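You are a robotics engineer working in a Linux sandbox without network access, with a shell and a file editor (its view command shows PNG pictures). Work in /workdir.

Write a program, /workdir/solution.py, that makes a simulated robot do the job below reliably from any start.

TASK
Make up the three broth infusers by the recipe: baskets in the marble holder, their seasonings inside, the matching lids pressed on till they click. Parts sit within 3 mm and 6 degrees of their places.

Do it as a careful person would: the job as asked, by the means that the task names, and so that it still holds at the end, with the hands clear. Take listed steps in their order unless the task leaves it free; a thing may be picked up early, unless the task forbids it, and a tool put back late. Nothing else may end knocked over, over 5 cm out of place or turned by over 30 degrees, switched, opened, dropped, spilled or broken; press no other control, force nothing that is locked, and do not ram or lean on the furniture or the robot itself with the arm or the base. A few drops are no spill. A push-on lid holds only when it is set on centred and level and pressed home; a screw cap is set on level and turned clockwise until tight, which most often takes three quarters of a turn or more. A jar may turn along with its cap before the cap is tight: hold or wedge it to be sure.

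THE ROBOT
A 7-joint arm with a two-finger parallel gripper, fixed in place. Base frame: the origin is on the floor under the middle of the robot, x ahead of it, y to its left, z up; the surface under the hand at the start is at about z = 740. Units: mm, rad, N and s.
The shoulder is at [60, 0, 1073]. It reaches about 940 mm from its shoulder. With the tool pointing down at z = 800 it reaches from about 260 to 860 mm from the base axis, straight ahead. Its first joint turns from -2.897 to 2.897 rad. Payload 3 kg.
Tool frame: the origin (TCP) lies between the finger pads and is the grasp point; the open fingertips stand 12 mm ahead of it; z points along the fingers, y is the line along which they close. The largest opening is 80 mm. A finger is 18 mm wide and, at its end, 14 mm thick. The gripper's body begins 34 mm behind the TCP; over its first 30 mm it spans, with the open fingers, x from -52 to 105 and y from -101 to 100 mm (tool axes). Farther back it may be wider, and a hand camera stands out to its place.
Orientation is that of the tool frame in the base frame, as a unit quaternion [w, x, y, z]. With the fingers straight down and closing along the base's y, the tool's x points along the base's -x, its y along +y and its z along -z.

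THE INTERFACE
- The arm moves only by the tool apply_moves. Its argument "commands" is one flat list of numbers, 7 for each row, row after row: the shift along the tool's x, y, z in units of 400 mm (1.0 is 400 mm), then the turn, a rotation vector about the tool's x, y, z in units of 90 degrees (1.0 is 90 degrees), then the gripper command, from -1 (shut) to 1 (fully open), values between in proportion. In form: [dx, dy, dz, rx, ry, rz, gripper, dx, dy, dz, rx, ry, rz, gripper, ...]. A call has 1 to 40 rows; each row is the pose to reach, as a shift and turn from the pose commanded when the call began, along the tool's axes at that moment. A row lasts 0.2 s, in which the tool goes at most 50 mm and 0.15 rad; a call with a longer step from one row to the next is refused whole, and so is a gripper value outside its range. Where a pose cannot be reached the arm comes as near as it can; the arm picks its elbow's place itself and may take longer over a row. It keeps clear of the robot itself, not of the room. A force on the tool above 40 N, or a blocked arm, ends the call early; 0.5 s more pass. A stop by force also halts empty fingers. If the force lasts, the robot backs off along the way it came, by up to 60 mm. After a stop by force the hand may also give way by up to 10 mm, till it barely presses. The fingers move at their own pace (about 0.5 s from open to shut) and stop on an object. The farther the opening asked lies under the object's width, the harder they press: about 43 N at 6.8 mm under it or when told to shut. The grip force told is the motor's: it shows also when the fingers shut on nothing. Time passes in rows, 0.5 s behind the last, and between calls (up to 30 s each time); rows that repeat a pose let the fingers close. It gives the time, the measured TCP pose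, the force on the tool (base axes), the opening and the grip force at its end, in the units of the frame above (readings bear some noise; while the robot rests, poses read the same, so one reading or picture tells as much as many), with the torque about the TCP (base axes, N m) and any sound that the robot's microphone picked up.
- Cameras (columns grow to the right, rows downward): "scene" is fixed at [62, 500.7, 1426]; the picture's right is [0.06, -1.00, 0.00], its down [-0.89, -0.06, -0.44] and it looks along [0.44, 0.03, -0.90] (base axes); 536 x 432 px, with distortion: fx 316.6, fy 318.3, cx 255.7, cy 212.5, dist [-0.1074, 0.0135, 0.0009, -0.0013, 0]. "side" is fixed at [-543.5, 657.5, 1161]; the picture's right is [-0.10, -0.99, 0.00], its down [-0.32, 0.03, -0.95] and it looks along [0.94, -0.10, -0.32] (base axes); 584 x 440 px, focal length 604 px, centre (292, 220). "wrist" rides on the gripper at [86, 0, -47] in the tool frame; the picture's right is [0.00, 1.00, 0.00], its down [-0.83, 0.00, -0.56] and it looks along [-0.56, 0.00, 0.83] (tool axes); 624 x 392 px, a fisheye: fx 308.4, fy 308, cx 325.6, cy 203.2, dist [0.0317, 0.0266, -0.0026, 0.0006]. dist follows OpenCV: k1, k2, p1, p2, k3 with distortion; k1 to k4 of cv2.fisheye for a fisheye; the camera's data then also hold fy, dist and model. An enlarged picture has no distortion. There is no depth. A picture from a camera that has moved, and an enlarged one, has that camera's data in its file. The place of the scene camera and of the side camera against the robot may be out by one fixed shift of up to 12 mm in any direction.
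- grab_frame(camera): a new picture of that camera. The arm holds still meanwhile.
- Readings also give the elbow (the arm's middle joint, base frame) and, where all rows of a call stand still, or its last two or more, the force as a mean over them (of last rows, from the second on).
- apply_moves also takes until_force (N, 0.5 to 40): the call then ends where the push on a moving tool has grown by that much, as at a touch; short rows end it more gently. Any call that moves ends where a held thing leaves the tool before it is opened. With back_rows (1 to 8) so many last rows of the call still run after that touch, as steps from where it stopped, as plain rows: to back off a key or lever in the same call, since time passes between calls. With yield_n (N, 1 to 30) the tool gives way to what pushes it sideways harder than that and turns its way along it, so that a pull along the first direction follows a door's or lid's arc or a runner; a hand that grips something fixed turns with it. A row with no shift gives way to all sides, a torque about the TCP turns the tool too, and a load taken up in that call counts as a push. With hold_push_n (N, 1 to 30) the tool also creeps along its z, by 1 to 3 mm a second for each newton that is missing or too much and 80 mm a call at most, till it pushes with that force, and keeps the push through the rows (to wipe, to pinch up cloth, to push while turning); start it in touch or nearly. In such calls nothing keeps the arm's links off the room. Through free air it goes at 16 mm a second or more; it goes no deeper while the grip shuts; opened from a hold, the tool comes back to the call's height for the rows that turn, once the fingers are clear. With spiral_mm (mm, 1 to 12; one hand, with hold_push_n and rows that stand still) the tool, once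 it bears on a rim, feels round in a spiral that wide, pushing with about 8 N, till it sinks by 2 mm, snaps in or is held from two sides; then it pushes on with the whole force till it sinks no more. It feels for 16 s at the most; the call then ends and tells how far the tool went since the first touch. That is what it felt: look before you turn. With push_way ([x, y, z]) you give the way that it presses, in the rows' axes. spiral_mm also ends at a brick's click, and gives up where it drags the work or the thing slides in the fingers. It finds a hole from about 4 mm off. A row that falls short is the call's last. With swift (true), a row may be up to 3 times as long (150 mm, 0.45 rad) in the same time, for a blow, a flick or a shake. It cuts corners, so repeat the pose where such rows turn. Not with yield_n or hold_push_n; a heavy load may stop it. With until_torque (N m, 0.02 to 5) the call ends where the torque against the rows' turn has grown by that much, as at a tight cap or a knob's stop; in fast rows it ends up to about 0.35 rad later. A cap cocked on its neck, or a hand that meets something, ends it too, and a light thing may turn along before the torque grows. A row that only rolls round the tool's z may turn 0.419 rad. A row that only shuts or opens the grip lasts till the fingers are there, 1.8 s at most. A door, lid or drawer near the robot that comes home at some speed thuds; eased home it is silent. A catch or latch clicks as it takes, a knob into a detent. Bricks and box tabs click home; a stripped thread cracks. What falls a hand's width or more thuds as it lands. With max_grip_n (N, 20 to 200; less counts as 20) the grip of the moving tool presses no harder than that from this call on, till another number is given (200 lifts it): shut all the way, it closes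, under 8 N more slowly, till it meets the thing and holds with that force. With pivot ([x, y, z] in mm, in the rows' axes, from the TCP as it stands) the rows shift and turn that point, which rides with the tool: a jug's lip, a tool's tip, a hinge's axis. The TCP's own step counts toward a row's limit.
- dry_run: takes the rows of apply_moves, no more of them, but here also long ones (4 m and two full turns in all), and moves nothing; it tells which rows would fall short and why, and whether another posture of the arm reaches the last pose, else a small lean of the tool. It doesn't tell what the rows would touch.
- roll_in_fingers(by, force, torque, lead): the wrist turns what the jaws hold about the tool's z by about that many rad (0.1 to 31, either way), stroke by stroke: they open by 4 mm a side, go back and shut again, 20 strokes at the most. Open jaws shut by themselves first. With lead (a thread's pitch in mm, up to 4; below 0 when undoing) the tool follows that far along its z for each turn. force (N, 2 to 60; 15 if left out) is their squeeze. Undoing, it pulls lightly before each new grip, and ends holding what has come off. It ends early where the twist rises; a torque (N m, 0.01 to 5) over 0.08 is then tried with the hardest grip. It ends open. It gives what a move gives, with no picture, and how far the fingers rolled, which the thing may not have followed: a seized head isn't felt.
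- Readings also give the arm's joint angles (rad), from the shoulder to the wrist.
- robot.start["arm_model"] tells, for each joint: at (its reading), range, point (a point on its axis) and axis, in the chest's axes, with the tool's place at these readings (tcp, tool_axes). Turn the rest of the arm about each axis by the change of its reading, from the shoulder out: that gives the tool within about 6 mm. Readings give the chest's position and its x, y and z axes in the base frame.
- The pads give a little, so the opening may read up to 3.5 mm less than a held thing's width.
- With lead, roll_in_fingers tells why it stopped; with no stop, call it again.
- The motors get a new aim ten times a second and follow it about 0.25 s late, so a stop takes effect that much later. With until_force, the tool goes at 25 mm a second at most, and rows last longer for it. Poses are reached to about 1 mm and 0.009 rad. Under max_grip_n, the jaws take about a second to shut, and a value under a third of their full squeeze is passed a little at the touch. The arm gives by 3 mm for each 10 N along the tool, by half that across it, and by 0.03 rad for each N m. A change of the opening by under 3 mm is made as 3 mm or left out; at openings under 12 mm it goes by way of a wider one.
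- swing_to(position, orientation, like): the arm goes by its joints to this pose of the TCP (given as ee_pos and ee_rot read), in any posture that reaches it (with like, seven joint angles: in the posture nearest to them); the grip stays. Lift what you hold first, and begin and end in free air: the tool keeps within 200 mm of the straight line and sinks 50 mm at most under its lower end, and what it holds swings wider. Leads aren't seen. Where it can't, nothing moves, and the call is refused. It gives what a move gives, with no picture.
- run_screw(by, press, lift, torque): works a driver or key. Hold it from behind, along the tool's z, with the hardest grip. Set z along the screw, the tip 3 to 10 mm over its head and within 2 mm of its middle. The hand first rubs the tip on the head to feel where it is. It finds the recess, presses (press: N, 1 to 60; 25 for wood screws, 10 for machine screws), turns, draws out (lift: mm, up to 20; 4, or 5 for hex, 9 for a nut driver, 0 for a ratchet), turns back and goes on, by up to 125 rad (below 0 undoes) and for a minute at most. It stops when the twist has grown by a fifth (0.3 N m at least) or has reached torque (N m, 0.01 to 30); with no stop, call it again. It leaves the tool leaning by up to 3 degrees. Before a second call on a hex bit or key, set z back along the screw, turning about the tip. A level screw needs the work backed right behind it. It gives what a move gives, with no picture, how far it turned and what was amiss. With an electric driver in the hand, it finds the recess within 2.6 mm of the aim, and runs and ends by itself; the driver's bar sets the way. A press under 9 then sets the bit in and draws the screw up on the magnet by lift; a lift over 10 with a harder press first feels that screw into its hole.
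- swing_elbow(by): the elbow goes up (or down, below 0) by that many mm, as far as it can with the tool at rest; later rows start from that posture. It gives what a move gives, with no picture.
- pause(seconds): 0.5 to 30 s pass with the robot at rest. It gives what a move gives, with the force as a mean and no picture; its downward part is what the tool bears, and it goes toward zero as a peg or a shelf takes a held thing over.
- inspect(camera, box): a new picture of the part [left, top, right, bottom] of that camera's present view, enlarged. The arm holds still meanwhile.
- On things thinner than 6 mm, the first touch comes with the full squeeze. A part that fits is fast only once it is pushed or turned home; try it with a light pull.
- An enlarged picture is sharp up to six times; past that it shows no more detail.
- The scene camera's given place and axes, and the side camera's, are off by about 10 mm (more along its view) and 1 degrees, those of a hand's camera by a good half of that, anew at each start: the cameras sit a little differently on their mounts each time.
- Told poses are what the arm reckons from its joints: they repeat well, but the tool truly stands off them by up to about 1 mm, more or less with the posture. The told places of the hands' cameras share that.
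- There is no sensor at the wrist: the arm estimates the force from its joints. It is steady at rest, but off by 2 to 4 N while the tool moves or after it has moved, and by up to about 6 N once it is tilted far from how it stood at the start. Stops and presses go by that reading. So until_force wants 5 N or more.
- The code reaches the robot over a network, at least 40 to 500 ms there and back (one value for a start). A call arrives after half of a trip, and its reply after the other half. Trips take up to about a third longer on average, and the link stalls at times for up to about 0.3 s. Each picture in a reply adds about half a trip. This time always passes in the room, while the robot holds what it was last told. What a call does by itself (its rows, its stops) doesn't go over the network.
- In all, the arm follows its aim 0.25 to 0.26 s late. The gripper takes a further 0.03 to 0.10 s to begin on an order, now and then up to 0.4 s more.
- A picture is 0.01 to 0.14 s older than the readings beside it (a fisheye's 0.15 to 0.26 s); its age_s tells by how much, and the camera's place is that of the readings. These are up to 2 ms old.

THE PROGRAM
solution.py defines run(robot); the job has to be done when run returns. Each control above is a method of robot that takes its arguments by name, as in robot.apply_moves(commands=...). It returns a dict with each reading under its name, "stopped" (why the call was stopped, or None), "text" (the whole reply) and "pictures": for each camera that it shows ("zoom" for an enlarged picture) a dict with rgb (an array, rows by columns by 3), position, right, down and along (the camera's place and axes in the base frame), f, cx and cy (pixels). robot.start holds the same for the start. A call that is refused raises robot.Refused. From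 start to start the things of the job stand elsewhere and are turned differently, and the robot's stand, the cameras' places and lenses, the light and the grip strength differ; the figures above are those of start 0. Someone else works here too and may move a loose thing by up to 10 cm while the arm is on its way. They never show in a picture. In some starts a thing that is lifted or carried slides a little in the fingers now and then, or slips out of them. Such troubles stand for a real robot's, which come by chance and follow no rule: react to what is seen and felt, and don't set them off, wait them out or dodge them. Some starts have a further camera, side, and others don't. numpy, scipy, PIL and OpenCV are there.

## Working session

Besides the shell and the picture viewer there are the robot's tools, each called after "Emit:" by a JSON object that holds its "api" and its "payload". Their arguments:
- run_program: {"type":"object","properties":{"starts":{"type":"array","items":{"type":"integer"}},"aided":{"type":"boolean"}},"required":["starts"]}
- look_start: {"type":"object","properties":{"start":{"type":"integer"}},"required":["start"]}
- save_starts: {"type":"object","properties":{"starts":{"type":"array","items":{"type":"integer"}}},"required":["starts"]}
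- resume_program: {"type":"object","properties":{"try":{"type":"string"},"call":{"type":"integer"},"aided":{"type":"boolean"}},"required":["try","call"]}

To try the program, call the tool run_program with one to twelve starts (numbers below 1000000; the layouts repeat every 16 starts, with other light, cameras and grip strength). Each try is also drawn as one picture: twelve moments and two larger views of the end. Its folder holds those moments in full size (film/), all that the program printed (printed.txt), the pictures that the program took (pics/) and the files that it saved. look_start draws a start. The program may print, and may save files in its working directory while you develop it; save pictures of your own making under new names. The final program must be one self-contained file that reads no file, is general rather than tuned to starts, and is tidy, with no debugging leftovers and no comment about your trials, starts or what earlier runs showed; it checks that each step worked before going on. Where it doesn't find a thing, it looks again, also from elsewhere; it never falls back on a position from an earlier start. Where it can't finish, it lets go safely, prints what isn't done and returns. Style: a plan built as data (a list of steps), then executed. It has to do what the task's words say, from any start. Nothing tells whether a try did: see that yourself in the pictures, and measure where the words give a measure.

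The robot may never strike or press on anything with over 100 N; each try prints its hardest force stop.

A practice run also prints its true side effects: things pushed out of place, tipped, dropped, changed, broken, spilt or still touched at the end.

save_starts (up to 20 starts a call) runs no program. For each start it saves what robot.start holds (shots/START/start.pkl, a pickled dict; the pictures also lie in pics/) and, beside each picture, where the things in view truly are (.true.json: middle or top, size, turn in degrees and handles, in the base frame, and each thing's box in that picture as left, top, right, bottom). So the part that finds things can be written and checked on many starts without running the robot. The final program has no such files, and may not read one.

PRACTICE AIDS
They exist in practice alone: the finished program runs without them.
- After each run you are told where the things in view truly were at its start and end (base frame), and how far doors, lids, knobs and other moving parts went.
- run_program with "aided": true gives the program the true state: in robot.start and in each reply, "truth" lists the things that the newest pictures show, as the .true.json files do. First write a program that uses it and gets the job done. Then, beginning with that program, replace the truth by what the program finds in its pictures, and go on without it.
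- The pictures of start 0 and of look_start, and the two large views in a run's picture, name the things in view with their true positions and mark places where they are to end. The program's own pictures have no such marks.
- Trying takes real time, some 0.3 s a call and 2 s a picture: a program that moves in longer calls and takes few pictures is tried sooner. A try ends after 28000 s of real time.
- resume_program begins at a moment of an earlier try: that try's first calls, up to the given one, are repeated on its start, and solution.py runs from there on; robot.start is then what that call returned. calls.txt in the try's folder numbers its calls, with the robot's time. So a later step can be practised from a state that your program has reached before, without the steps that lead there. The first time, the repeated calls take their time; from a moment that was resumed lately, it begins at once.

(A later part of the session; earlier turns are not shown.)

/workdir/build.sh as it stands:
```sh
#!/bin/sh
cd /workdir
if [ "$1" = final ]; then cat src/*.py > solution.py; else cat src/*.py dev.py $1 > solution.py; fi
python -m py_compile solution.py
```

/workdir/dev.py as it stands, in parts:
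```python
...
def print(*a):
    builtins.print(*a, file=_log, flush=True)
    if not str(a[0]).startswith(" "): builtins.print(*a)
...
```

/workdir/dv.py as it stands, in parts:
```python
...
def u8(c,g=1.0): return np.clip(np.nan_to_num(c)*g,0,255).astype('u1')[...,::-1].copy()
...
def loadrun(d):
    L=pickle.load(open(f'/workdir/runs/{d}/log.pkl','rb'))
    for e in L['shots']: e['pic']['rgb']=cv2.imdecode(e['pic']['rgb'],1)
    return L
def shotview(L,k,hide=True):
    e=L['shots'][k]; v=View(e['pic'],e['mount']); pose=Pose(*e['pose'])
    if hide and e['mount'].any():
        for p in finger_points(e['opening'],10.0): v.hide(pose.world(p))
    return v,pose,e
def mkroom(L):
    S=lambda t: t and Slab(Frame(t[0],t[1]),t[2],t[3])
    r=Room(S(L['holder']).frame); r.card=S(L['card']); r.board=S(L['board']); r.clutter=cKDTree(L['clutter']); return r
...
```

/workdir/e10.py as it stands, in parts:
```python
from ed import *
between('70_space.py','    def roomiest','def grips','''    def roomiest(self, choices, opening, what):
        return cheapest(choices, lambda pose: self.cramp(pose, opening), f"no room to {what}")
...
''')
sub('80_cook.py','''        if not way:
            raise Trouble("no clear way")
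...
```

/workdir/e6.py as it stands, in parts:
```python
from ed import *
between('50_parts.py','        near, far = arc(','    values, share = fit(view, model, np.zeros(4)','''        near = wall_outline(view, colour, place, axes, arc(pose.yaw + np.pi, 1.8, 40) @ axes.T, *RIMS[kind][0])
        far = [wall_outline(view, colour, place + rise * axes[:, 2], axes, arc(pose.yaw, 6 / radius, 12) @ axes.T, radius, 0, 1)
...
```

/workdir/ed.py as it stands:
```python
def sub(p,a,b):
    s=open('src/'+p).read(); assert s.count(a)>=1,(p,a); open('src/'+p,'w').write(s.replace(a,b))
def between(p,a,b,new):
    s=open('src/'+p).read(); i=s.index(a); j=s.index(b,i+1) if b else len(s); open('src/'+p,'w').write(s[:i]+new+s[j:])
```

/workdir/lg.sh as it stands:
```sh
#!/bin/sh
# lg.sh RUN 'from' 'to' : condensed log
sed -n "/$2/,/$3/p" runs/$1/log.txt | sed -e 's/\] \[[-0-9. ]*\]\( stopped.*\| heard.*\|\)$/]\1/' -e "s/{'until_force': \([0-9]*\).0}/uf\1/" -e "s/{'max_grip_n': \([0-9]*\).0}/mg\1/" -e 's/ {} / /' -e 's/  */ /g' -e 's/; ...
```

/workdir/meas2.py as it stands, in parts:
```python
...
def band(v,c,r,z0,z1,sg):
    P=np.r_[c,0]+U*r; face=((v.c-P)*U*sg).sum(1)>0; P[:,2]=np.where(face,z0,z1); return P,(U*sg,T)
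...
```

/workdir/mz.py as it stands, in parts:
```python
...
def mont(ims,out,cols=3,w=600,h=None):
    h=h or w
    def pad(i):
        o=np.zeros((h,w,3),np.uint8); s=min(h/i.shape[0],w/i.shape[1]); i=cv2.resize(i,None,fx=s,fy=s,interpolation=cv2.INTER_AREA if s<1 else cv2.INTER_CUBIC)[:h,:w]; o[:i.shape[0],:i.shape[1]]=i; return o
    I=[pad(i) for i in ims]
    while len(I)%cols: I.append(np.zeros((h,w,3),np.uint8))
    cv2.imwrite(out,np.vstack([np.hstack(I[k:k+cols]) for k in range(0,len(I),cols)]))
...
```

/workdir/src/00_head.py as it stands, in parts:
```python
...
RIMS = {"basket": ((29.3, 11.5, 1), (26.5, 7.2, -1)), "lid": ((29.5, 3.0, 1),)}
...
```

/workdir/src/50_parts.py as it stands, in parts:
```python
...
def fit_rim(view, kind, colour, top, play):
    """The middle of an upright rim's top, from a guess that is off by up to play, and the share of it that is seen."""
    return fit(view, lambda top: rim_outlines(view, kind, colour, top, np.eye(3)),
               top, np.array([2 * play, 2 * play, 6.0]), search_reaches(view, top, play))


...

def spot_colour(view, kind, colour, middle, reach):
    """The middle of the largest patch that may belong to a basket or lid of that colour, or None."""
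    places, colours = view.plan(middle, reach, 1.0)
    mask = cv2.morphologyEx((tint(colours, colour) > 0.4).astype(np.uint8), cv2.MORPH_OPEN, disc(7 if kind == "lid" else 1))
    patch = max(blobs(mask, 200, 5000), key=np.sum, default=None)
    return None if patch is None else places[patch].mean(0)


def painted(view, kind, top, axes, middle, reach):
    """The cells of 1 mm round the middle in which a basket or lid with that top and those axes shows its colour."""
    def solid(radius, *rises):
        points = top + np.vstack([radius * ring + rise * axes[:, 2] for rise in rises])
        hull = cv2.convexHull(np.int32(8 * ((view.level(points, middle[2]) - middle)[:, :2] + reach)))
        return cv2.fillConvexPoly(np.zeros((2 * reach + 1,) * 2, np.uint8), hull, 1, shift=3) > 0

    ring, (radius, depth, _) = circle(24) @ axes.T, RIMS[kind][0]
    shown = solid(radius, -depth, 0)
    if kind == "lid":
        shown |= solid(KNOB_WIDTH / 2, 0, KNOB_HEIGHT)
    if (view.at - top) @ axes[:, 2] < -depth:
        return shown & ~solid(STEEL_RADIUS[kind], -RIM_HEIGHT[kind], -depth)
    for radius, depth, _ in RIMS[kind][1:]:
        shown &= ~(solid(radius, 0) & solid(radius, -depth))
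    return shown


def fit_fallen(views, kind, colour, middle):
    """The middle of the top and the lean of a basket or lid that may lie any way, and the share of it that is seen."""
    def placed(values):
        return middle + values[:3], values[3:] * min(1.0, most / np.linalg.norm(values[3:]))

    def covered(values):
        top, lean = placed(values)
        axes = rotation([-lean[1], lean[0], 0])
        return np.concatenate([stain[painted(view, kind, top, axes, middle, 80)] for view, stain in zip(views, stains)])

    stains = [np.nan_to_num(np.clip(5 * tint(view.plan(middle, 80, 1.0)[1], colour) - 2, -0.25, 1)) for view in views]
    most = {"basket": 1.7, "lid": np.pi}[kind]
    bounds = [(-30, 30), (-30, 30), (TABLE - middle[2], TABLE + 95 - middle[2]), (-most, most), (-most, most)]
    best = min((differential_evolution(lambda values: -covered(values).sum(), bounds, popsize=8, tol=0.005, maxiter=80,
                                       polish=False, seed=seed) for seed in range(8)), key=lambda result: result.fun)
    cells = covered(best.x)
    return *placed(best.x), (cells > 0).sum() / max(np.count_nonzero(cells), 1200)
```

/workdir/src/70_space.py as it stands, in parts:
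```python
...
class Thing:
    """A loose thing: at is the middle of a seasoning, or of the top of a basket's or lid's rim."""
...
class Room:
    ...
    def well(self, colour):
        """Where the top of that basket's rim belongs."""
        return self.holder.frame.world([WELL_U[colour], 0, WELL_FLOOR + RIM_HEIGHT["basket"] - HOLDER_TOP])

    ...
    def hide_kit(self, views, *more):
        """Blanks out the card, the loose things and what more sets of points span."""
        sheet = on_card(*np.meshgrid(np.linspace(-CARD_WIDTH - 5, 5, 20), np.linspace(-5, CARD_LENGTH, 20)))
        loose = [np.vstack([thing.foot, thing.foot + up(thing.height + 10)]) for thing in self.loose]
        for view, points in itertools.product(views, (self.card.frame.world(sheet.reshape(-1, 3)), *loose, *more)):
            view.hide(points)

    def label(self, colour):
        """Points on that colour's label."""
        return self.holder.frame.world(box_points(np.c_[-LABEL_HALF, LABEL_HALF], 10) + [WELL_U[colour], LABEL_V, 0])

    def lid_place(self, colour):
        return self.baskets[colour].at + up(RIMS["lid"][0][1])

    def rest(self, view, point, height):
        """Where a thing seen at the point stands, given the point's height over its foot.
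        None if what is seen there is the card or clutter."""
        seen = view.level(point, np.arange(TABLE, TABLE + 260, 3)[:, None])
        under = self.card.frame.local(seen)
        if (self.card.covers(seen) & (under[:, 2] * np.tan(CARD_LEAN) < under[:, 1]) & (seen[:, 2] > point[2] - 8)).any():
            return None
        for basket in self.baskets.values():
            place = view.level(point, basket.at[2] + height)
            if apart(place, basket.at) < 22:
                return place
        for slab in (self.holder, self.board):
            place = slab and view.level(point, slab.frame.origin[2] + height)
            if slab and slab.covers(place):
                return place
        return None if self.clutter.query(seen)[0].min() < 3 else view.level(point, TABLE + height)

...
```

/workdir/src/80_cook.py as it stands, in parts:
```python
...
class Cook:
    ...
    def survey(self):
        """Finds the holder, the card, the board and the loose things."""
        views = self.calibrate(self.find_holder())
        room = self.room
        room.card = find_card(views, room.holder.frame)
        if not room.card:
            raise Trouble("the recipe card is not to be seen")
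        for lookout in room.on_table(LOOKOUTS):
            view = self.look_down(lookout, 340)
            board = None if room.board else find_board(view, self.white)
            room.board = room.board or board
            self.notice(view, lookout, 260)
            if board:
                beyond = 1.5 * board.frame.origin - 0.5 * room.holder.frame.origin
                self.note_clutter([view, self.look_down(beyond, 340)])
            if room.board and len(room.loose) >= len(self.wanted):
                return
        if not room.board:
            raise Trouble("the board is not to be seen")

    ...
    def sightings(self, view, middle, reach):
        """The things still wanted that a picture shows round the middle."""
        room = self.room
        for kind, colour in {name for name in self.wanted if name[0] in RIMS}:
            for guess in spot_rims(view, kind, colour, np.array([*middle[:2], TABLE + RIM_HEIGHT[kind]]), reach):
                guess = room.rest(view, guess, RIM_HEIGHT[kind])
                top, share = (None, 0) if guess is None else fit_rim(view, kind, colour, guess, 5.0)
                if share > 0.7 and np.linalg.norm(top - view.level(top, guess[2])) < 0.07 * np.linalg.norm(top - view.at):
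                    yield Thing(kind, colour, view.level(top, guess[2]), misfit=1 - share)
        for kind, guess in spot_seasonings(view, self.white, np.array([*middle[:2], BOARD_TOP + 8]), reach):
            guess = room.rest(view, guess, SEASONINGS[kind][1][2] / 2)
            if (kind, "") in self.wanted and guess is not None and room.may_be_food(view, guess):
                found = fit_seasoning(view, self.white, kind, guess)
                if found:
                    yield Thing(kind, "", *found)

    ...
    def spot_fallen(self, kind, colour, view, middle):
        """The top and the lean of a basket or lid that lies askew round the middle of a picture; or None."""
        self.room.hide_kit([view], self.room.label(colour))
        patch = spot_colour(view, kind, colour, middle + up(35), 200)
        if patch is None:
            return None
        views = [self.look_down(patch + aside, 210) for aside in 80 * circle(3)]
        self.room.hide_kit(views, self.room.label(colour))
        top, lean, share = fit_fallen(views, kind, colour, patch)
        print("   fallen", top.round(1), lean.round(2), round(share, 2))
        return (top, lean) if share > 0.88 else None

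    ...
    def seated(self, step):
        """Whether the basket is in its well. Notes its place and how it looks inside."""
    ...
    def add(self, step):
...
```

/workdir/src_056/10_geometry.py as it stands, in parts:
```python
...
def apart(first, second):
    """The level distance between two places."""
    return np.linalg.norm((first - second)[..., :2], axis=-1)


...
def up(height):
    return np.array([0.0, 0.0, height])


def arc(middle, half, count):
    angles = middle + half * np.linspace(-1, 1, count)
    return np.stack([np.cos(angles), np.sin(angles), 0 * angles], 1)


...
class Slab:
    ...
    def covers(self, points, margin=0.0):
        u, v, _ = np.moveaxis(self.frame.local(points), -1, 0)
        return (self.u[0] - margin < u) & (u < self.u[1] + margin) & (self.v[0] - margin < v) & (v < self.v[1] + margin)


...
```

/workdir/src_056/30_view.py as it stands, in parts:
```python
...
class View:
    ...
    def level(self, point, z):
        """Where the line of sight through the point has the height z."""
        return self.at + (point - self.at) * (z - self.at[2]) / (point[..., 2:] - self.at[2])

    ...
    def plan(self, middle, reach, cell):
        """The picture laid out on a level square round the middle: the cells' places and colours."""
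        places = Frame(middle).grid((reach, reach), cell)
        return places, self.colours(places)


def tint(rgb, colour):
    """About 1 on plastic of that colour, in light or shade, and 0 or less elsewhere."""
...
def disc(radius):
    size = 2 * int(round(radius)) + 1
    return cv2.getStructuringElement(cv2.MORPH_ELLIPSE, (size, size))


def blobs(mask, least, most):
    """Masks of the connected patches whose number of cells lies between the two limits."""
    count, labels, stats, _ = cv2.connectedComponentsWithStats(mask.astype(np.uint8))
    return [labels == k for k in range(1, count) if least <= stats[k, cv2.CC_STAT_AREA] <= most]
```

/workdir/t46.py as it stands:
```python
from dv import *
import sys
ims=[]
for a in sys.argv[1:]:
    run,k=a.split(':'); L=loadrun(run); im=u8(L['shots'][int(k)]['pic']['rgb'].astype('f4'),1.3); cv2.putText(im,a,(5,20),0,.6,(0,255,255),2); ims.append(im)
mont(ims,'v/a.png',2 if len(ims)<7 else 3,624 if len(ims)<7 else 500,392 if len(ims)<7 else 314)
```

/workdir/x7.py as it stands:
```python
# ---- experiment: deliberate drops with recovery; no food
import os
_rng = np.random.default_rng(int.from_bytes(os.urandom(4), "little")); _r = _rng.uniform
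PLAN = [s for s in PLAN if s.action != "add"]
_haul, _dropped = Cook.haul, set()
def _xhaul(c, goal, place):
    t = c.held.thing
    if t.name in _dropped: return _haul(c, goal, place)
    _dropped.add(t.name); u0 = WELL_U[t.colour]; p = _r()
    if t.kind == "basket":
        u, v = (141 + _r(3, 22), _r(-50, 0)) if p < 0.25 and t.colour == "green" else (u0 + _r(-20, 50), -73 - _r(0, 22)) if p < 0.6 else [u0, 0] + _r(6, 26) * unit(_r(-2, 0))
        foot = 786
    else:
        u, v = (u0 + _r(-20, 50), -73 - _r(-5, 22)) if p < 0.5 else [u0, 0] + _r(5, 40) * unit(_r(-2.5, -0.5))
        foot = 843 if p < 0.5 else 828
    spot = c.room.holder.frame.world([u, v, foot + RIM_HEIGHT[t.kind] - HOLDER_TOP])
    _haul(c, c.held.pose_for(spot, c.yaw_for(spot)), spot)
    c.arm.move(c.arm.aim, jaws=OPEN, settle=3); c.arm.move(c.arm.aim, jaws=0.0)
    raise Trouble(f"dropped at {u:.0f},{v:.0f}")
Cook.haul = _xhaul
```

View /workdir/v/a.png

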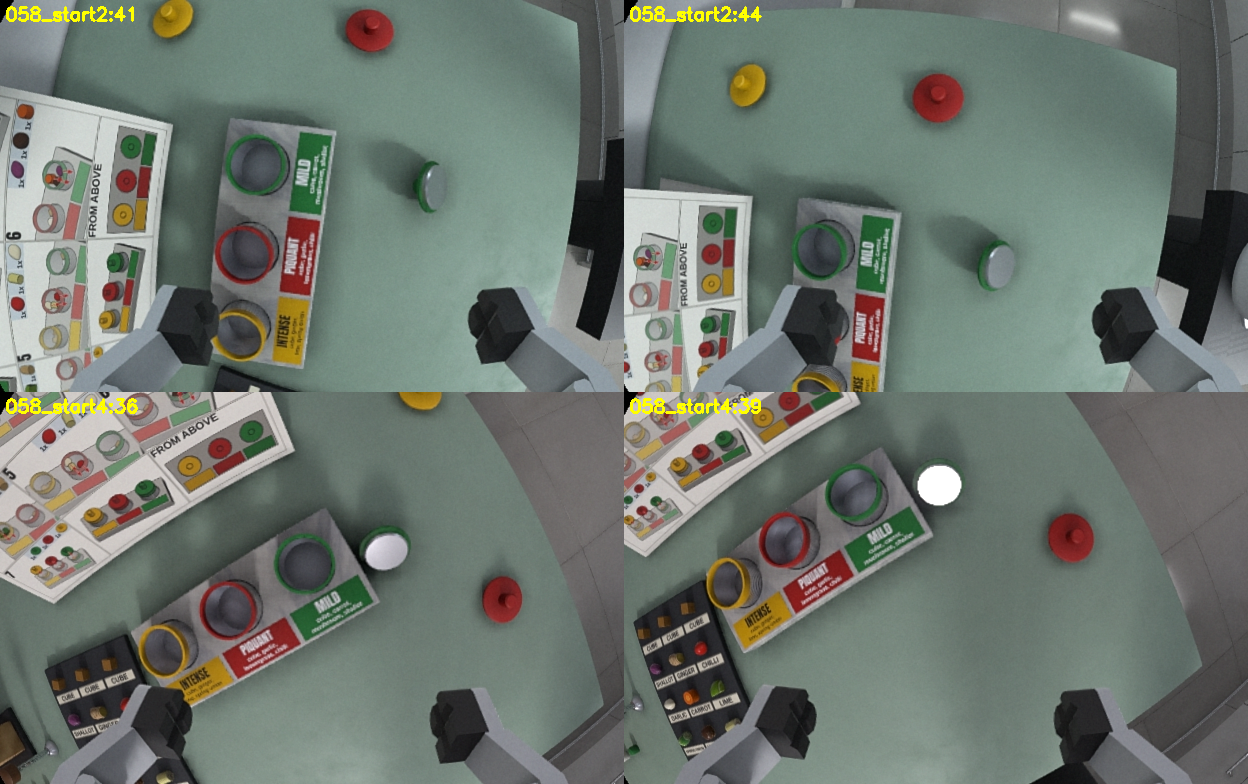

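```bash
cd /workdir && python3 - <<'E'
from ed import *
between('50_parts.py','def spot_colour(','def painted(','''def spot_colour(view, colour, middle, reach):
    """The middle of the largest patch or ring of that colour, at the height of the middle; or None."""
    places, colours = view.plan(middle, reach, 1.0)
    coloured = tint(cv2.GaussianBlur(colours, (0, 0), 1.0), colour) > 0.35
    groups = blobs(cv2.dilate(coloured.astype(np.uint8), disc(8)), 1000, 8000)
    patch = max((group & coloured for group in groups), key=np.sum, default=np.zeros(0))
    return (places[patch].min(0) + places[patch].max(0)) / 2 if patch.sum() > 80 else None


''')
sub('70_space.py','''        for basket in self.baskets.values():
            place = view.level(point, basket.at[2] + height)
            if apart(place, basket.at) < 22:
                return place
''','')
sub('80_cook.py','''                top, share = (None, 0) if guess is None else fit_rim(view, kind, colour, guess, 5.0)
''','''                if guess is None or room.holder.covers(guess, 15):
                    continue
                top, share = fit_rim(view, kind, colour, guess, 5.0)
''')
sub('80_cook.py','''        """The things still wanted that a picture shows round the middle."""''','''        """The things still wanted that a picture shows round the middle; of baskets and lids, those that stand free."""''')
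sub('80_cook.py','''        self.room.hide_kit([view], self.room.label(colour))
        patch = spot_colour(view, kind, colour, middle + up(35), 200)''','''        room = self.room
        room.hide_kit([view], room.label(colour), *room.band(colour))
        patch = spot_colour(view, colour, middle + up(35), 200)''')
sub('80_cook.py','self.room.hide_kit(views, self.room.label(colour))','room.hide_kit(views, room.label(colour))')
sub('70_space.py','''    def lid_place(self, colour):''','''    def band(self, colour):
        """Points on each of several pieces of the band of that colour's basket, once it is seated."""
        return [np.vstack([self.baskets[colour].at + radius * arc(angle, 0.3, 3) - up(rise)
                           for radius, depth, _ in RIMS["basket"] for rise in (0, depth)])
                for angle in np.arange(0, 2 * np.pi, 0.5) if colour in self.baskets]

    def lid_place(self, colour):''')
E
cat > t53.py <<'E'
from dv import *
import sys
ims=[]
for a in sys.argv[1:]:
    run,k,col=a.split(':'); L=loadrun(run); r=mkroom(L); v,p,e=shotview(L,int(k)); mid=e['notice'][0]
    r.baskets[col]=Thing('basket',col,r.well(col)); r.hide_kit([v],r.label(col),*r.band(col))
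    m=spot_colour(v,col,mid+up(35),200); print(a,m)
    P,C=v.plan(mid+up(35),200,1.0); im=u8(C,1.3); im[tint(cv2.GaussianBlur(C,(0,0),1.0),col)>0.35]=(255,0,255); ims.append(im)
mont(ims,'v/a.png',3,400,400)
E
python3 t53.py 058_start2:41:green 058_start2:44:green 058_start2:43:green 058_start4:36:green 058_start4:39:green 058_start4:37:green
```

```text
058_start2:41:green [548.3  13.9 775. ]
058_start2:44:green [545.3   10.64 775.  ]
058_start2:43:green [542.3   18.16 775.  ]
058_start4:36:green [549.6 449.1 775. ]
058_start4:39:green None
058_start4:37:green [549.6 449.1 775. ]
```

View /workdir/v/a.png

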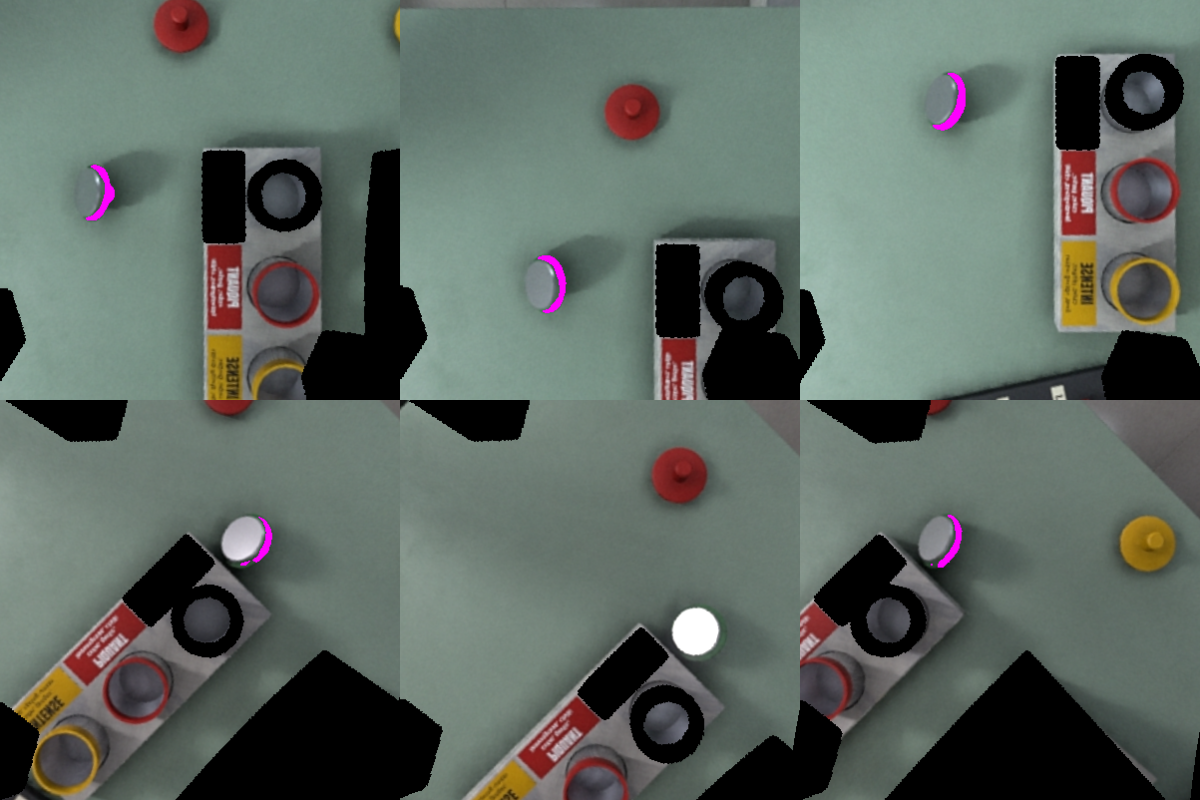

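```bash
cd /workdir && python3 - <<'E'
from ed import *
sub('50_parts.py','np.count_nonzero(cells), 1200)','np.count_nonzero(cells), 500)')
s=open('x7.py').read().replace("    _dropped.add(t.name); u0","    _dropped.add(t.name)\n    if t.kind == 'basket' and _r() < 0.6: return _haul(c, goal, place)\n    u0")
open('x7.py','w').write(s)
E
./build.sh x7.py; cat > fl.sh <<'E'
#!/bin/sh
for r in "$@"; do echo "# $r"; grep -h "fallen\|^Could\|^Not\|^Stop\|^The" runs/$r/log.txt | cut -c1-120 | sed -e 's/Could not //' -e 's/ of the//' -e 's/infuser//' -e 's/; the commanded.*//' | uniq | head -${N:-24}; done
E
chmod +x fl.sh
```

```text
(no output)
```

Emit:
{"api": "run_program", "payload": {"starts": [1,3,5]}}

```text
start 1: the program ran to its end; ended at 522 s after 248 calls; force stops 0; side effects: none; picture: runs/059_start1/film.png
truly, at the start (base frame, mm): yellow infuser basket middle [722.0, -82.0, 767.0], turned -88.0 degrees; bouillon cube middle [769.0, 485.0, 759.0], turned -104.0 degrees; ginger chunk middle [713.0, 422.0, 760.0], turned -91.0 degrees; lime chunk middle [657.0, 358.0, 761.0], turned -78.0 degrees; spring onion chunk middle [589.0, 474.0, 760.0], turned -65.0 degrees; red infuser basket middle [896.0, -90.0, 767.0], turned -75.0 degrees; bouillon cube middle [772.0, 425.0, 759.0], turned -102.0 degrees; small peeled clove middle [649.0, 478.0, 760.0], turned -89.0 degrees; lemongrass chunk middle [597.0, 354.0, 759.0], turned -76.0 degrees; red cherry pepper middle [716.0, 362.0, 760.0], turned -63.0 degrees; green infuser basket middle [545.0, -81.0, 767.0], turned -114.0 degrees; bouillon cube middle [776.0, 365.0, 759.0], turned -100.0 degrees; carrot chunk middle [653.0, 418.0, 759.0], turned -87.0 degrees; mushroom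 cap middle [593.0, 414.0, 760.0], turned -74.0 degrees; small shallot middle [709.0, 481.0, 760.0], turned -111.0 degrees; yellow infuser lid middle [838.0, -185.0, 755.0], turned -111.0 degrees
truly, at the end (base frame, mm): yellow infuser basket middle [726.0, 201.0, 777.0], turned -87.0 degrees; bouillon cube middle [769.0, 485.0, 759.0], turned -104.0 degrees; ginger chunk middle [713.0, 422.0, 760.0], turned -91.0 degrees; lime chunk middle [657.0, 358.0, 761.0], turned -78.0 degrees; spring onion chunk middle [589.0, 474.0, 760.0], turned -65.0 degrees; red infuser basket middle [726.0, 110.0, 777.0], turned -55.0 degrees; bouillon cube middle [772.0, 425.0, 759.0], turned -102.0 degrees; small peeled clove middle [649.0, 478.0, 760.0], turned -89.0 degrees; lemongrass chunk middle [597.0, 354.0, 759.0], turned -76.0 degrees; red cherry pepper middle [716.0, 362.0, 760.0], turned -63.0 degrees; green infuser basket middle [727.0, 17.0, 777.0], turned -115.0 degrees; bouillon cube middle [776.0, 365.0, 759.0], turned -100.0 degrees; carrot chunk middle [653.0, 418.0, 759.0], turned -87.0 degrees; mushroom cap middle [593.0, 414.0, 760.0], turned -74.0 degrees; small shallot middle [709.0, 481.0, 760.0], turned -111.0 degrees; yellow infuser lid middle [726.0, 201.0, 813.0], turned -112.0 degrees
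Could not seat the basket of the red infuser: stopped in row 4: the held thing left the tool; the commanded pose is now the measured one.
Could not seat the basket of the red infuser: no clear way.
The basket goes down where it is: no clear way.
Could not press the lid of the green infuser: dropped at 87,-15.
Could not press the lid of the red infuser: dropped at 12,-16.
Could not press the lid of the yellow infuser: dropped at -83,-71.

start 3: the program ran to its end; ended at 638 s after 320 calls; force stops 0; side effects: none; picture: runs/059_start3/film.png
truly, at the start (base frame, mm): yellow infuser basket middle [578.0, 454.0, 767.0], turned -47.0 degrees; bouillon cube middle [221.0, 836.0, 759.0], turned -69.0 degrees; ginger chunk middle [212.0, 752.0, 760.0], turned -56.0 degrees; lime chunk middle [203.0, 667.0, 761.0], turned -43.0 degrees; spring onion chunk middle [81.0, 723.0, 760.0], turned -30.0 degrees; red infuser basket middle [654.0, 502.0, 767.0], turned -58.0 degrees; bouillon cube middle [259.0, 789.0, 759.0], turned -67.0 degrees; small peeled clove middle [128.0, 761.0, 760.0], turned -54.0 degrees; lemongrass chunk middle [156.0, 630.0, 759.0], turned -41.0 degrees; red cherry pepper middle [249.0, 704.0, 760.0], turned -28.0 degrees; green infuser basket middle [410.0, 317.0, 767.0], turned -21.0 degrees; bouillon cube middle [296.0, 742.0, 759.0], turned -65.0 degrees; carrot chunk middle [165.0, 714.0, 759.0], turned -52.0 degrees; mushroom cap middle [118.0, 676.0, 760.0], turned -39.0 degrees; small shallot middle [174.0, 798.0, 760.0], turned -76.0 degrees; yellow infuser lid middle [756.0, 463.0, 755.0], turned -26.0 degrees
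truly, at the end (base frame, mm): yellow infuser basket middle [371.0, 657.0, 777.0], turned 35.0 degrees; bouillon cube middle [221.0, 836.0, 759.0], turned -69.0 degrees; ginger chunk middle [212.0, 752.0, 760.0], turned -56.0 degrees; lime chunk middle [203.0, 667.0, 761.0], turned -43.0 degrees; spring onion chunk middle [81.0, 723.0, 760.0], turned -30.0 degrees; red infuser basket middle [436.0, 591.0, 777.0], turned -88.0 degrees; bouillon cube middle [259.0, 789.0, 759.0], turned -67.0 degrees; small peeled clove middle [128.0, 761.0, 760.0], turned -54.0 degrees; lemongrass chunk middle [156.0, 630.0, 759.0], turned -41.0 degrees; red cherry pepper middle [249.0, 704.0, 760.0], turned -28.0 degrees; green infuser basket middle [501.0, 527.0, 777.0], turned 36.0 degrees; bouillon cube middle [296.0, 742.0, 759.0], turned -65.0 degrees; carrot chunk middle [165.0, 714.0, 759.0], turned -52.0 degrees; mushroom cap middle [118.0, 676.0, 760.0], turned -39.0 degrees; small shallot middle [174.0, 798.0, 760.0], turned -76.0 degrees; yellow infuser lid middle [371.0, 657.0, 813.0], turned -16.0 degrees
Could not seat the basket of the green infuser: dropped at 94,-87.
Could not seat the basket of the red infuser: dropped at 3,-13.
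Could not seat the basket of the yellow infuser: dropped at -67,-92.
Could not press the lid of the green infuser: dropped at 87,-35.
Could not press the lid of the red infuser: dropped at -4,-88.
Could not press the lid of the red infuser: stopped in row 21: the force on the tool changed by as much as was asked; the commanded pose now lies on the row's line, as far along as the tool got.
Could not press the lid of the red infuser: stopped in row 21: the force on the tool changed by as much as was asked; the commanded pose now lies on the row's line, as far along as the tool got.
Could not press the lid of the yellow infuser: dropped at -102,-11.

start 5: the program ran to its end; ended at 738 s after 328 calls; force stops 0; side effects: none; picture: runs/059_start5/film.png
truly, at the start (base frame, mm): yellow infuser basket middle [561.0, 446.0, 767.0], turned -43.0 degrees; bouillon cube middle [186.0, 835.0, 759.0], turned -59.0 degrees; ginger chunk middle [192.0, 750.0, 760.0], turned -46.0 degrees; lime chunk middle [198.0, 666.0, 761.0], turned -33.0 degrees; spring onion chunk middle [68.0, 699.0, 760.0], turned -20.0 degrees; red infuser basket middle [651.0, 503.0, 767.0], turned -19.0 degrees; bouillon cube middle [231.0, 796.0, 759.0], turned -57.0 degrees; small peeled clove middle [108.0, 744.0, 760.0], turned -44.0 degrees; lemongrass chunk middle [159.0, 620.0, 759.0], turned -31.0 degrees; red cherry pepper middle [238.0, 711.0, 760.0], turned -18.0 degrees; green infuser basket middle [454.0, 385.0, 767.0], turned -16.0 degrees; bouillon cube middle [277.0, 756.0, 759.0], turned -55.0 degrees; carrot chunk middle [153.0, 705.0, 759.0], turned -42.0 degrees; mushroom cap middle [114.0, 660.0, 760.0], turned -29.0 degrees; small shallot middle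 [147.0, 789.0, 760.0], turned -66.0 degrees; yellow infuser lid middle [775.0, 513.0, 755.0], turned -64.0 degrees
truly, at the end (base frame, mm): yellow infuser basket middle [371.0, 656.0, 777.0], turned -33.0 degrees; bouillon cube middle [186.0, 835.0, 759.0], turned -59.0 degrees; ginger chunk middle [192.0, 750.0, 760.0], turned -46.0 degrees; lime chunk middle [198.0, 666.0, 761.0], turned -33.0 degrees; spring onion chunk middle [68.0, 699.0, 760.0], turned -20.0 degrees; red infuser basket middle [435.0, 592.0, 777.0], turned -19.0 degrees; bouillon cube middle [231.0, 796.0, 759.0], turned -57.0 degrees; small peeled clove middle [108.0, 744.0, 760.0], turned -44.0 degrees; lemongrass chunk middle [159.0, 620.0, 759.0], turned -31.0 degrees; red cherry pepper middle [238.0, 711.0, 760.0], turned -18.0 degrees; green infuser basket middle [501.0, 527.0, 777.0], turned -17.0 degrees; bouillon cube middle [277.0, 756.0, 759.0], turned -55.0 degrees; carrot chunk middle [153.0, 705.0, 759.0], turned -42.0 degrees; mushroom cap middle [114.0, 660.0, 760.0], turned -29.0 degrees; small shallot middle [147.0, 789.0, 760.0], turned -66.0 degrees; yellow infuser lid middle [775.0, 513.0, 755.0], turned -64.0 degrees
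Could not seat the basket of the yellow infuser: dropped at -76,-9.
Could not press the lid of the green infuser: dropped at 103,-88.
Could not press the lid of the red infuser: dropped at -1,-23.
Could not press the lid of the red infuser: the lid is not to be seen.
Could not press the lid of the red infuser: the lid is not to be seen.
Could not press the lid of the red infuser: the lid is not to be seen.
Could not press the lid of the red infuser: the lid is not to be seen.
Not done: press the lid of the red infuser.
Not done: press the lid of the yellow infuser.
```

```bash
cd /workdir && ./fl.sh 059_start1 059_start3 059_start5
```

```text
# 059_start1
seat the basket red : stopped in row 4: the held thing left the tool
seat the basket red : no clear way.
The basket goes down where it is: no clear way.
press the lid green : dropped at 87,-15.
   fallen [712.3  23.8 815.5] [-0.02 -0.01] 0.97
press the lid red : dropped at 12,-16.
   fallen [711.8  97.3 815. ] [0.   0.01] 0.99
press the lid yellow : dropped at -83,-71.
   fallen [655.  192.8 780.4] [-0.03  0.02] 0.99
# 059_start3
seat the basket green : dropped at 94,-87.
   fallen [380.5 401.1 767.9] [-1.13 -1.11] 0.98
seat the basket red : dropped at 3,-13.
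   fallen [449.9 605.2 811.1] [0.34 0.37] 0.96
seat the basket yellow : dropped at -67,-92.
   fallen [246.7 495.2 769.3] [-1.11 -1.12] 0.99
press the lid green : dropped at 87,-35.
press the lid red : dropped at -4,-88.
   fallen [367.5 528.9 764.2] [-0.63 -0.62] 0.98
press the lid red : stopped in row 21: the force on the tool changed by as much as was asked; th
   fallen [367.  529.3 764.2] [-0.63 -0.61] 0.97
press the lid red : stopped in row 21: the force on the tool changed by as much as was asked; th
   fallen [367.2 529.2 764.4] [-0.62 -0.61] 0.97
press the lid yellow : dropped at -102,-11.
   fallen [371.3 656.  808.9] [ 0.07 -0.02] 0.99
# 059_start5
seat the basket yellow : dropped at -76,-9.
   fallen [370.3 645.8 813.3] [ 0.01 -0.24] 0.99
press the lid green : dropped at 103,-88.
press the lid red : dropped at -1,-23.
   fallen [232.2 722.3 756.5] [ 0.9  -1.59] 0.47
   fallen [232.6 721.4 755.7] [ 0.89 -1.55] 0.47
   fallen [226.3 712.4 757.6] [ 1.69 -0.09] 0.38
press the lid red : the lid is not to be seen.
   fallen [226.1 711.5 756.7] [ 1.75 -0.04] 0.39
   fallen [226.4 712.2 758.5] [ 1.72 -0.14] 0.38
   fallen [232.4 722.  755.2] [ 0.94 -1.53] 0.47
   fallen [226.4 712.3 757.5] [ 1.67 -0.1 ] 0.39
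press the lid red : the lid is not to be seen.
   fallen [250.5 711.4 756.9] [-1.81 -0.  ] 0.47
   fallen [232.4 722.1 757.3] [ 0.91 -1.58] 0.47
   fallen [226.6 712.  755.8] [ 1.69 -0.11] 0.38
   fallen [226.6 711.9 754.8] [ 1.68 -0.02] 0.39
press the lid red : the lid is not to be seen.
   fallen [231.9 722.2 756.4] [ 0.93 -1.61] 0.46
   fallen [232.7 722.3 756.1] [ 0.91 -1.57] 0.47
   fallen [226.8 712.4 755.6] [ 1.68 -0.07] 0.39
press the lid red : the lid is not to be seen.
Not done: press the lid red .
Not done: press the lid yellow .
```

```bash
cd /workdir && ./lg.sh 059_start1 'left the tool' 'lid of the green' 36 | cut -c1-130; echo; ./lg.sh 059_start3 'fallen .367.5' 'dropped at -102' 8;  ./lg.sh 059_start5 'dropped at -1,' xx 9; grep -A2 "dropped at -4,-88" -A12 runs/059_start3/log.txt | grep look
```

```text
 46 t102 18 j0 [877.4 -64.9 868.5] err [ 151.7 -176. 30.4] y3.25 l0.39 o0.0 g29 [-1. 1. -2.] stopped in row 4: the held thing left
Could not seat the basket of the red infuser: stopped in row 4: the held thing left the tool
 47 t104 2 j71 [877.3 -65.2 868.3] err [-0.1 -0.3 -0.2] y3.25 l0.39 o70.8 g0 [-1. 1. -2.]
 48 t105 3 j71 [876.5 -65.3 914.1] err [-0.8 -0.1 0.8] y3.25 l0.39 o70.8 g0 [-1. 1. -1.]
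 49 t106 1 j71 [876.6 -65.3 913.9] err [ 0.1 0. -0.2] y3.25 l0.39 o70.8 g0 [-1. 1. -1.]
 50 t109 10 j80 [670.1 141. 880.4] err [ 0.2 0.3 -0.5] y2.43 l0.35 o79.8 g0 [-1. 2. -1.]
 51 look 16
 basket [ 0. 0. 35.] 0.0
 52 t112 10 j80 [ 834.7 -43. 1024.3] err [-0.1 -0.8 -0.3] y2.70 l0.55 o79.8 g0 [-1. 2. -0.]
 53 look 17
 notice + redbasket@905,-67,795/0.0 | - | = yellowbasket@722,-82,795/0.0 redlid@638,-231,750/0.0 greenlid@741,-218,750/0.0 yellowl
 54 t118 18 j76 [897.2 -65.7 856.7] err [-0. -0.9 0.9] y0.69 l0.31 o75.9 g0 [-1. 2. -2.]
 55 t120 5 j76 [903.2 -66.4 836.4] err [-1. 0.8 -0.7] y0.47 l0.30 o75.9 g0 [-1. 2. -1.]
 56 look 18
 notice + | - | = redbasket@904,-67,795/0.1 | x
 57 t122 4 j76 [904.5 -67.6 836.8] err [ 1.1 -0.4 -0.3] y0.47 l0.30 o75.9 g0 [-2. 2. -1.]
 58 t125 11 {'until_force': 8.0, 'max_grip_n': 40.0} j76 [903.1 -67.3 791.9] err [-0.3 -0.1 -0.2] y0.47 l0.30 o75.9 g0 [-2. 2. -0.
 59 t127 1 j0 [903.2 -67.3 792.1] err [0.1 0. 0.2] y0.47 l0.30 o57.1 g40 [-1. 2. -0.]
 60 t128 4 j0 [903.2 -67.1 836.6] err [-0.2 0.1 -0.5] y0.47 l0.30 o57.1 g40 [-2. 2. -3.]
Could not seat the basket of the red infuser: no clear way.
 61 t131 2 j0 [903.4 -67.3 857.3] err [ 0.2 -0.2 0.7] y0.47 l0.30 o57.1 g40 [-2. 2. -2.]
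The basket goes down where it is: no clear way.
 62 t137 14 uf6 j0 [903.3 -67.5 792. ] err [-0.1 -0.2 1.9] y0.47 l0.30 o57.1 g40 [0. 2. 1.]
 63 t138 2 j71 [903.7 -66.4 789.8] err [ 0.4 1.1 -2.2] y0.47 l0.30 o70.3 g0 [-2. 2. -1.]
 64 t139 3 j71 [902.9 -67.2 834.5] err [-0.8 -0.8 -0.3] y0.47 l0.30 o70.3 g0 [-1. 2. -2.]
 65 t140 1 j71 [903. -67.2 840.6] err [0.1 0. 0.6] y0.47 l0.30 o70.3 g0 [-2. 3. -2.]
 66 t145 18 j80 [683.2 130.5 879.1] err [1. 0.7 0.3] y2.33 l0.35 o80.1 g0 [-1. 1. -0.]
 67 t146 4 j80 [669.9 140.4 880.9] err [-0. -0.3 -0. ] y2.42 l0.35 o80.1 g0 [-1. 2. -2.]
 68 look 19
 basket [ 0. 0. 35.] 0.0
 69 t149 10 j80 [ 861. -45. 1023.8] err [ 0.2 -0.3 -0.8] y2.70 l0.55 o80.1 g0 [-1. 2. -1.]
 70 look 20
 notice + redbasket@905,-67,795/0.0 | - | = yellowbasket@722,-82,795/0.0 redlid@638,-230,750/0.0 greenlid@741,-217,750/0.0 yellowl
 71 t155 18 j76 [898.8 -64.8 855.2] err [-0.9 0.2 -0.6] y0.70 l0.30 o75.9 g0 [-0. 2. -2.]
 72 t157 5 j76 [904.2 -67.1 837.9] err [0.2 0.1 0.8] y0.47 l0.30 o75.9 g0 [-1. 2. -2.]
 73 look 21

 fallen [367.5 528.9 764.2] [-0.63 -0.62] 0.98
 222 t439 20 j33 [359.2 520.9 866.7] err [-0.4 -0.2 0.6] y-0.27 l0.10 o33.2 g0 [0. 1. 0.]
 223 t444 21 {'until_force': 8.0, 'max_grip_n': 40.0} j33 [360.2 520.8 777.5] err [ 0.6 -0.3 1.4] y-0.26 l0.10 o33.2 g0 [-1. 0. 1.] stopped in row 21:
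Could not press the lid of the red infuser: stopped in row 21: the force on the tool changed by as much as was asked
 224 t446 5 j33 [359.3 521. 839.9] err [-0.9 0.2 -0.1] y-0.27 l0.10 o33.2 g0 [-0. 2. -0.]
 225 t449 12 j80 [ 418.9 541.1 1024.8] err [ 0.3 -0.6 0.2] y-0.73 l0.55 o80.0 g0 [-0. 2. -1.]
 226 look 49
 notice + | - | = | x
Could not press the lid of the red infuser: dropped at -1,-23.
 140 t285 2 j28 [417.8 575.6 852. ] err [0. 0. 0.] y2.26 l0.01 o28.1 g0 [ 1. 0. -1.]
 141 t287 3 j28 [417.8 575.1 897. ] err [ 0. -0.5 0. ] y2.26 l0.00 o28.1 g0 [ 0. 2. -0.]
 142 t288 1 j28 [417.9 575.2 897.1] err [0.1 0.1 0.1] y2.26 l0.00 o28.1 g0 [0. 2. 0.]
 143 t290 7 j80 [ 369.8 569.1 1024.9] err [-0.2 -0.1 0.3] y2.20 l0.55 o79.9 g0 [ 0. 1. -0.]
 144 look 33
 notice + | - | = | x
 145 t293 6 j80 [ 480.3 569.2 1023.9] err [ 0.4 -0.1 -0.7] y2.34 l0.55 o79.9 g0 [-2. 2. -0.]
 146 look 34
  215 look 45
  217 look 46
  219 look 47
  221 look 48
```

```bash
cd /workdir && python3 t46.py 059_start5:33 059_start5:34 059_start3:46 059_start3:47
```

```text
(no output)
```

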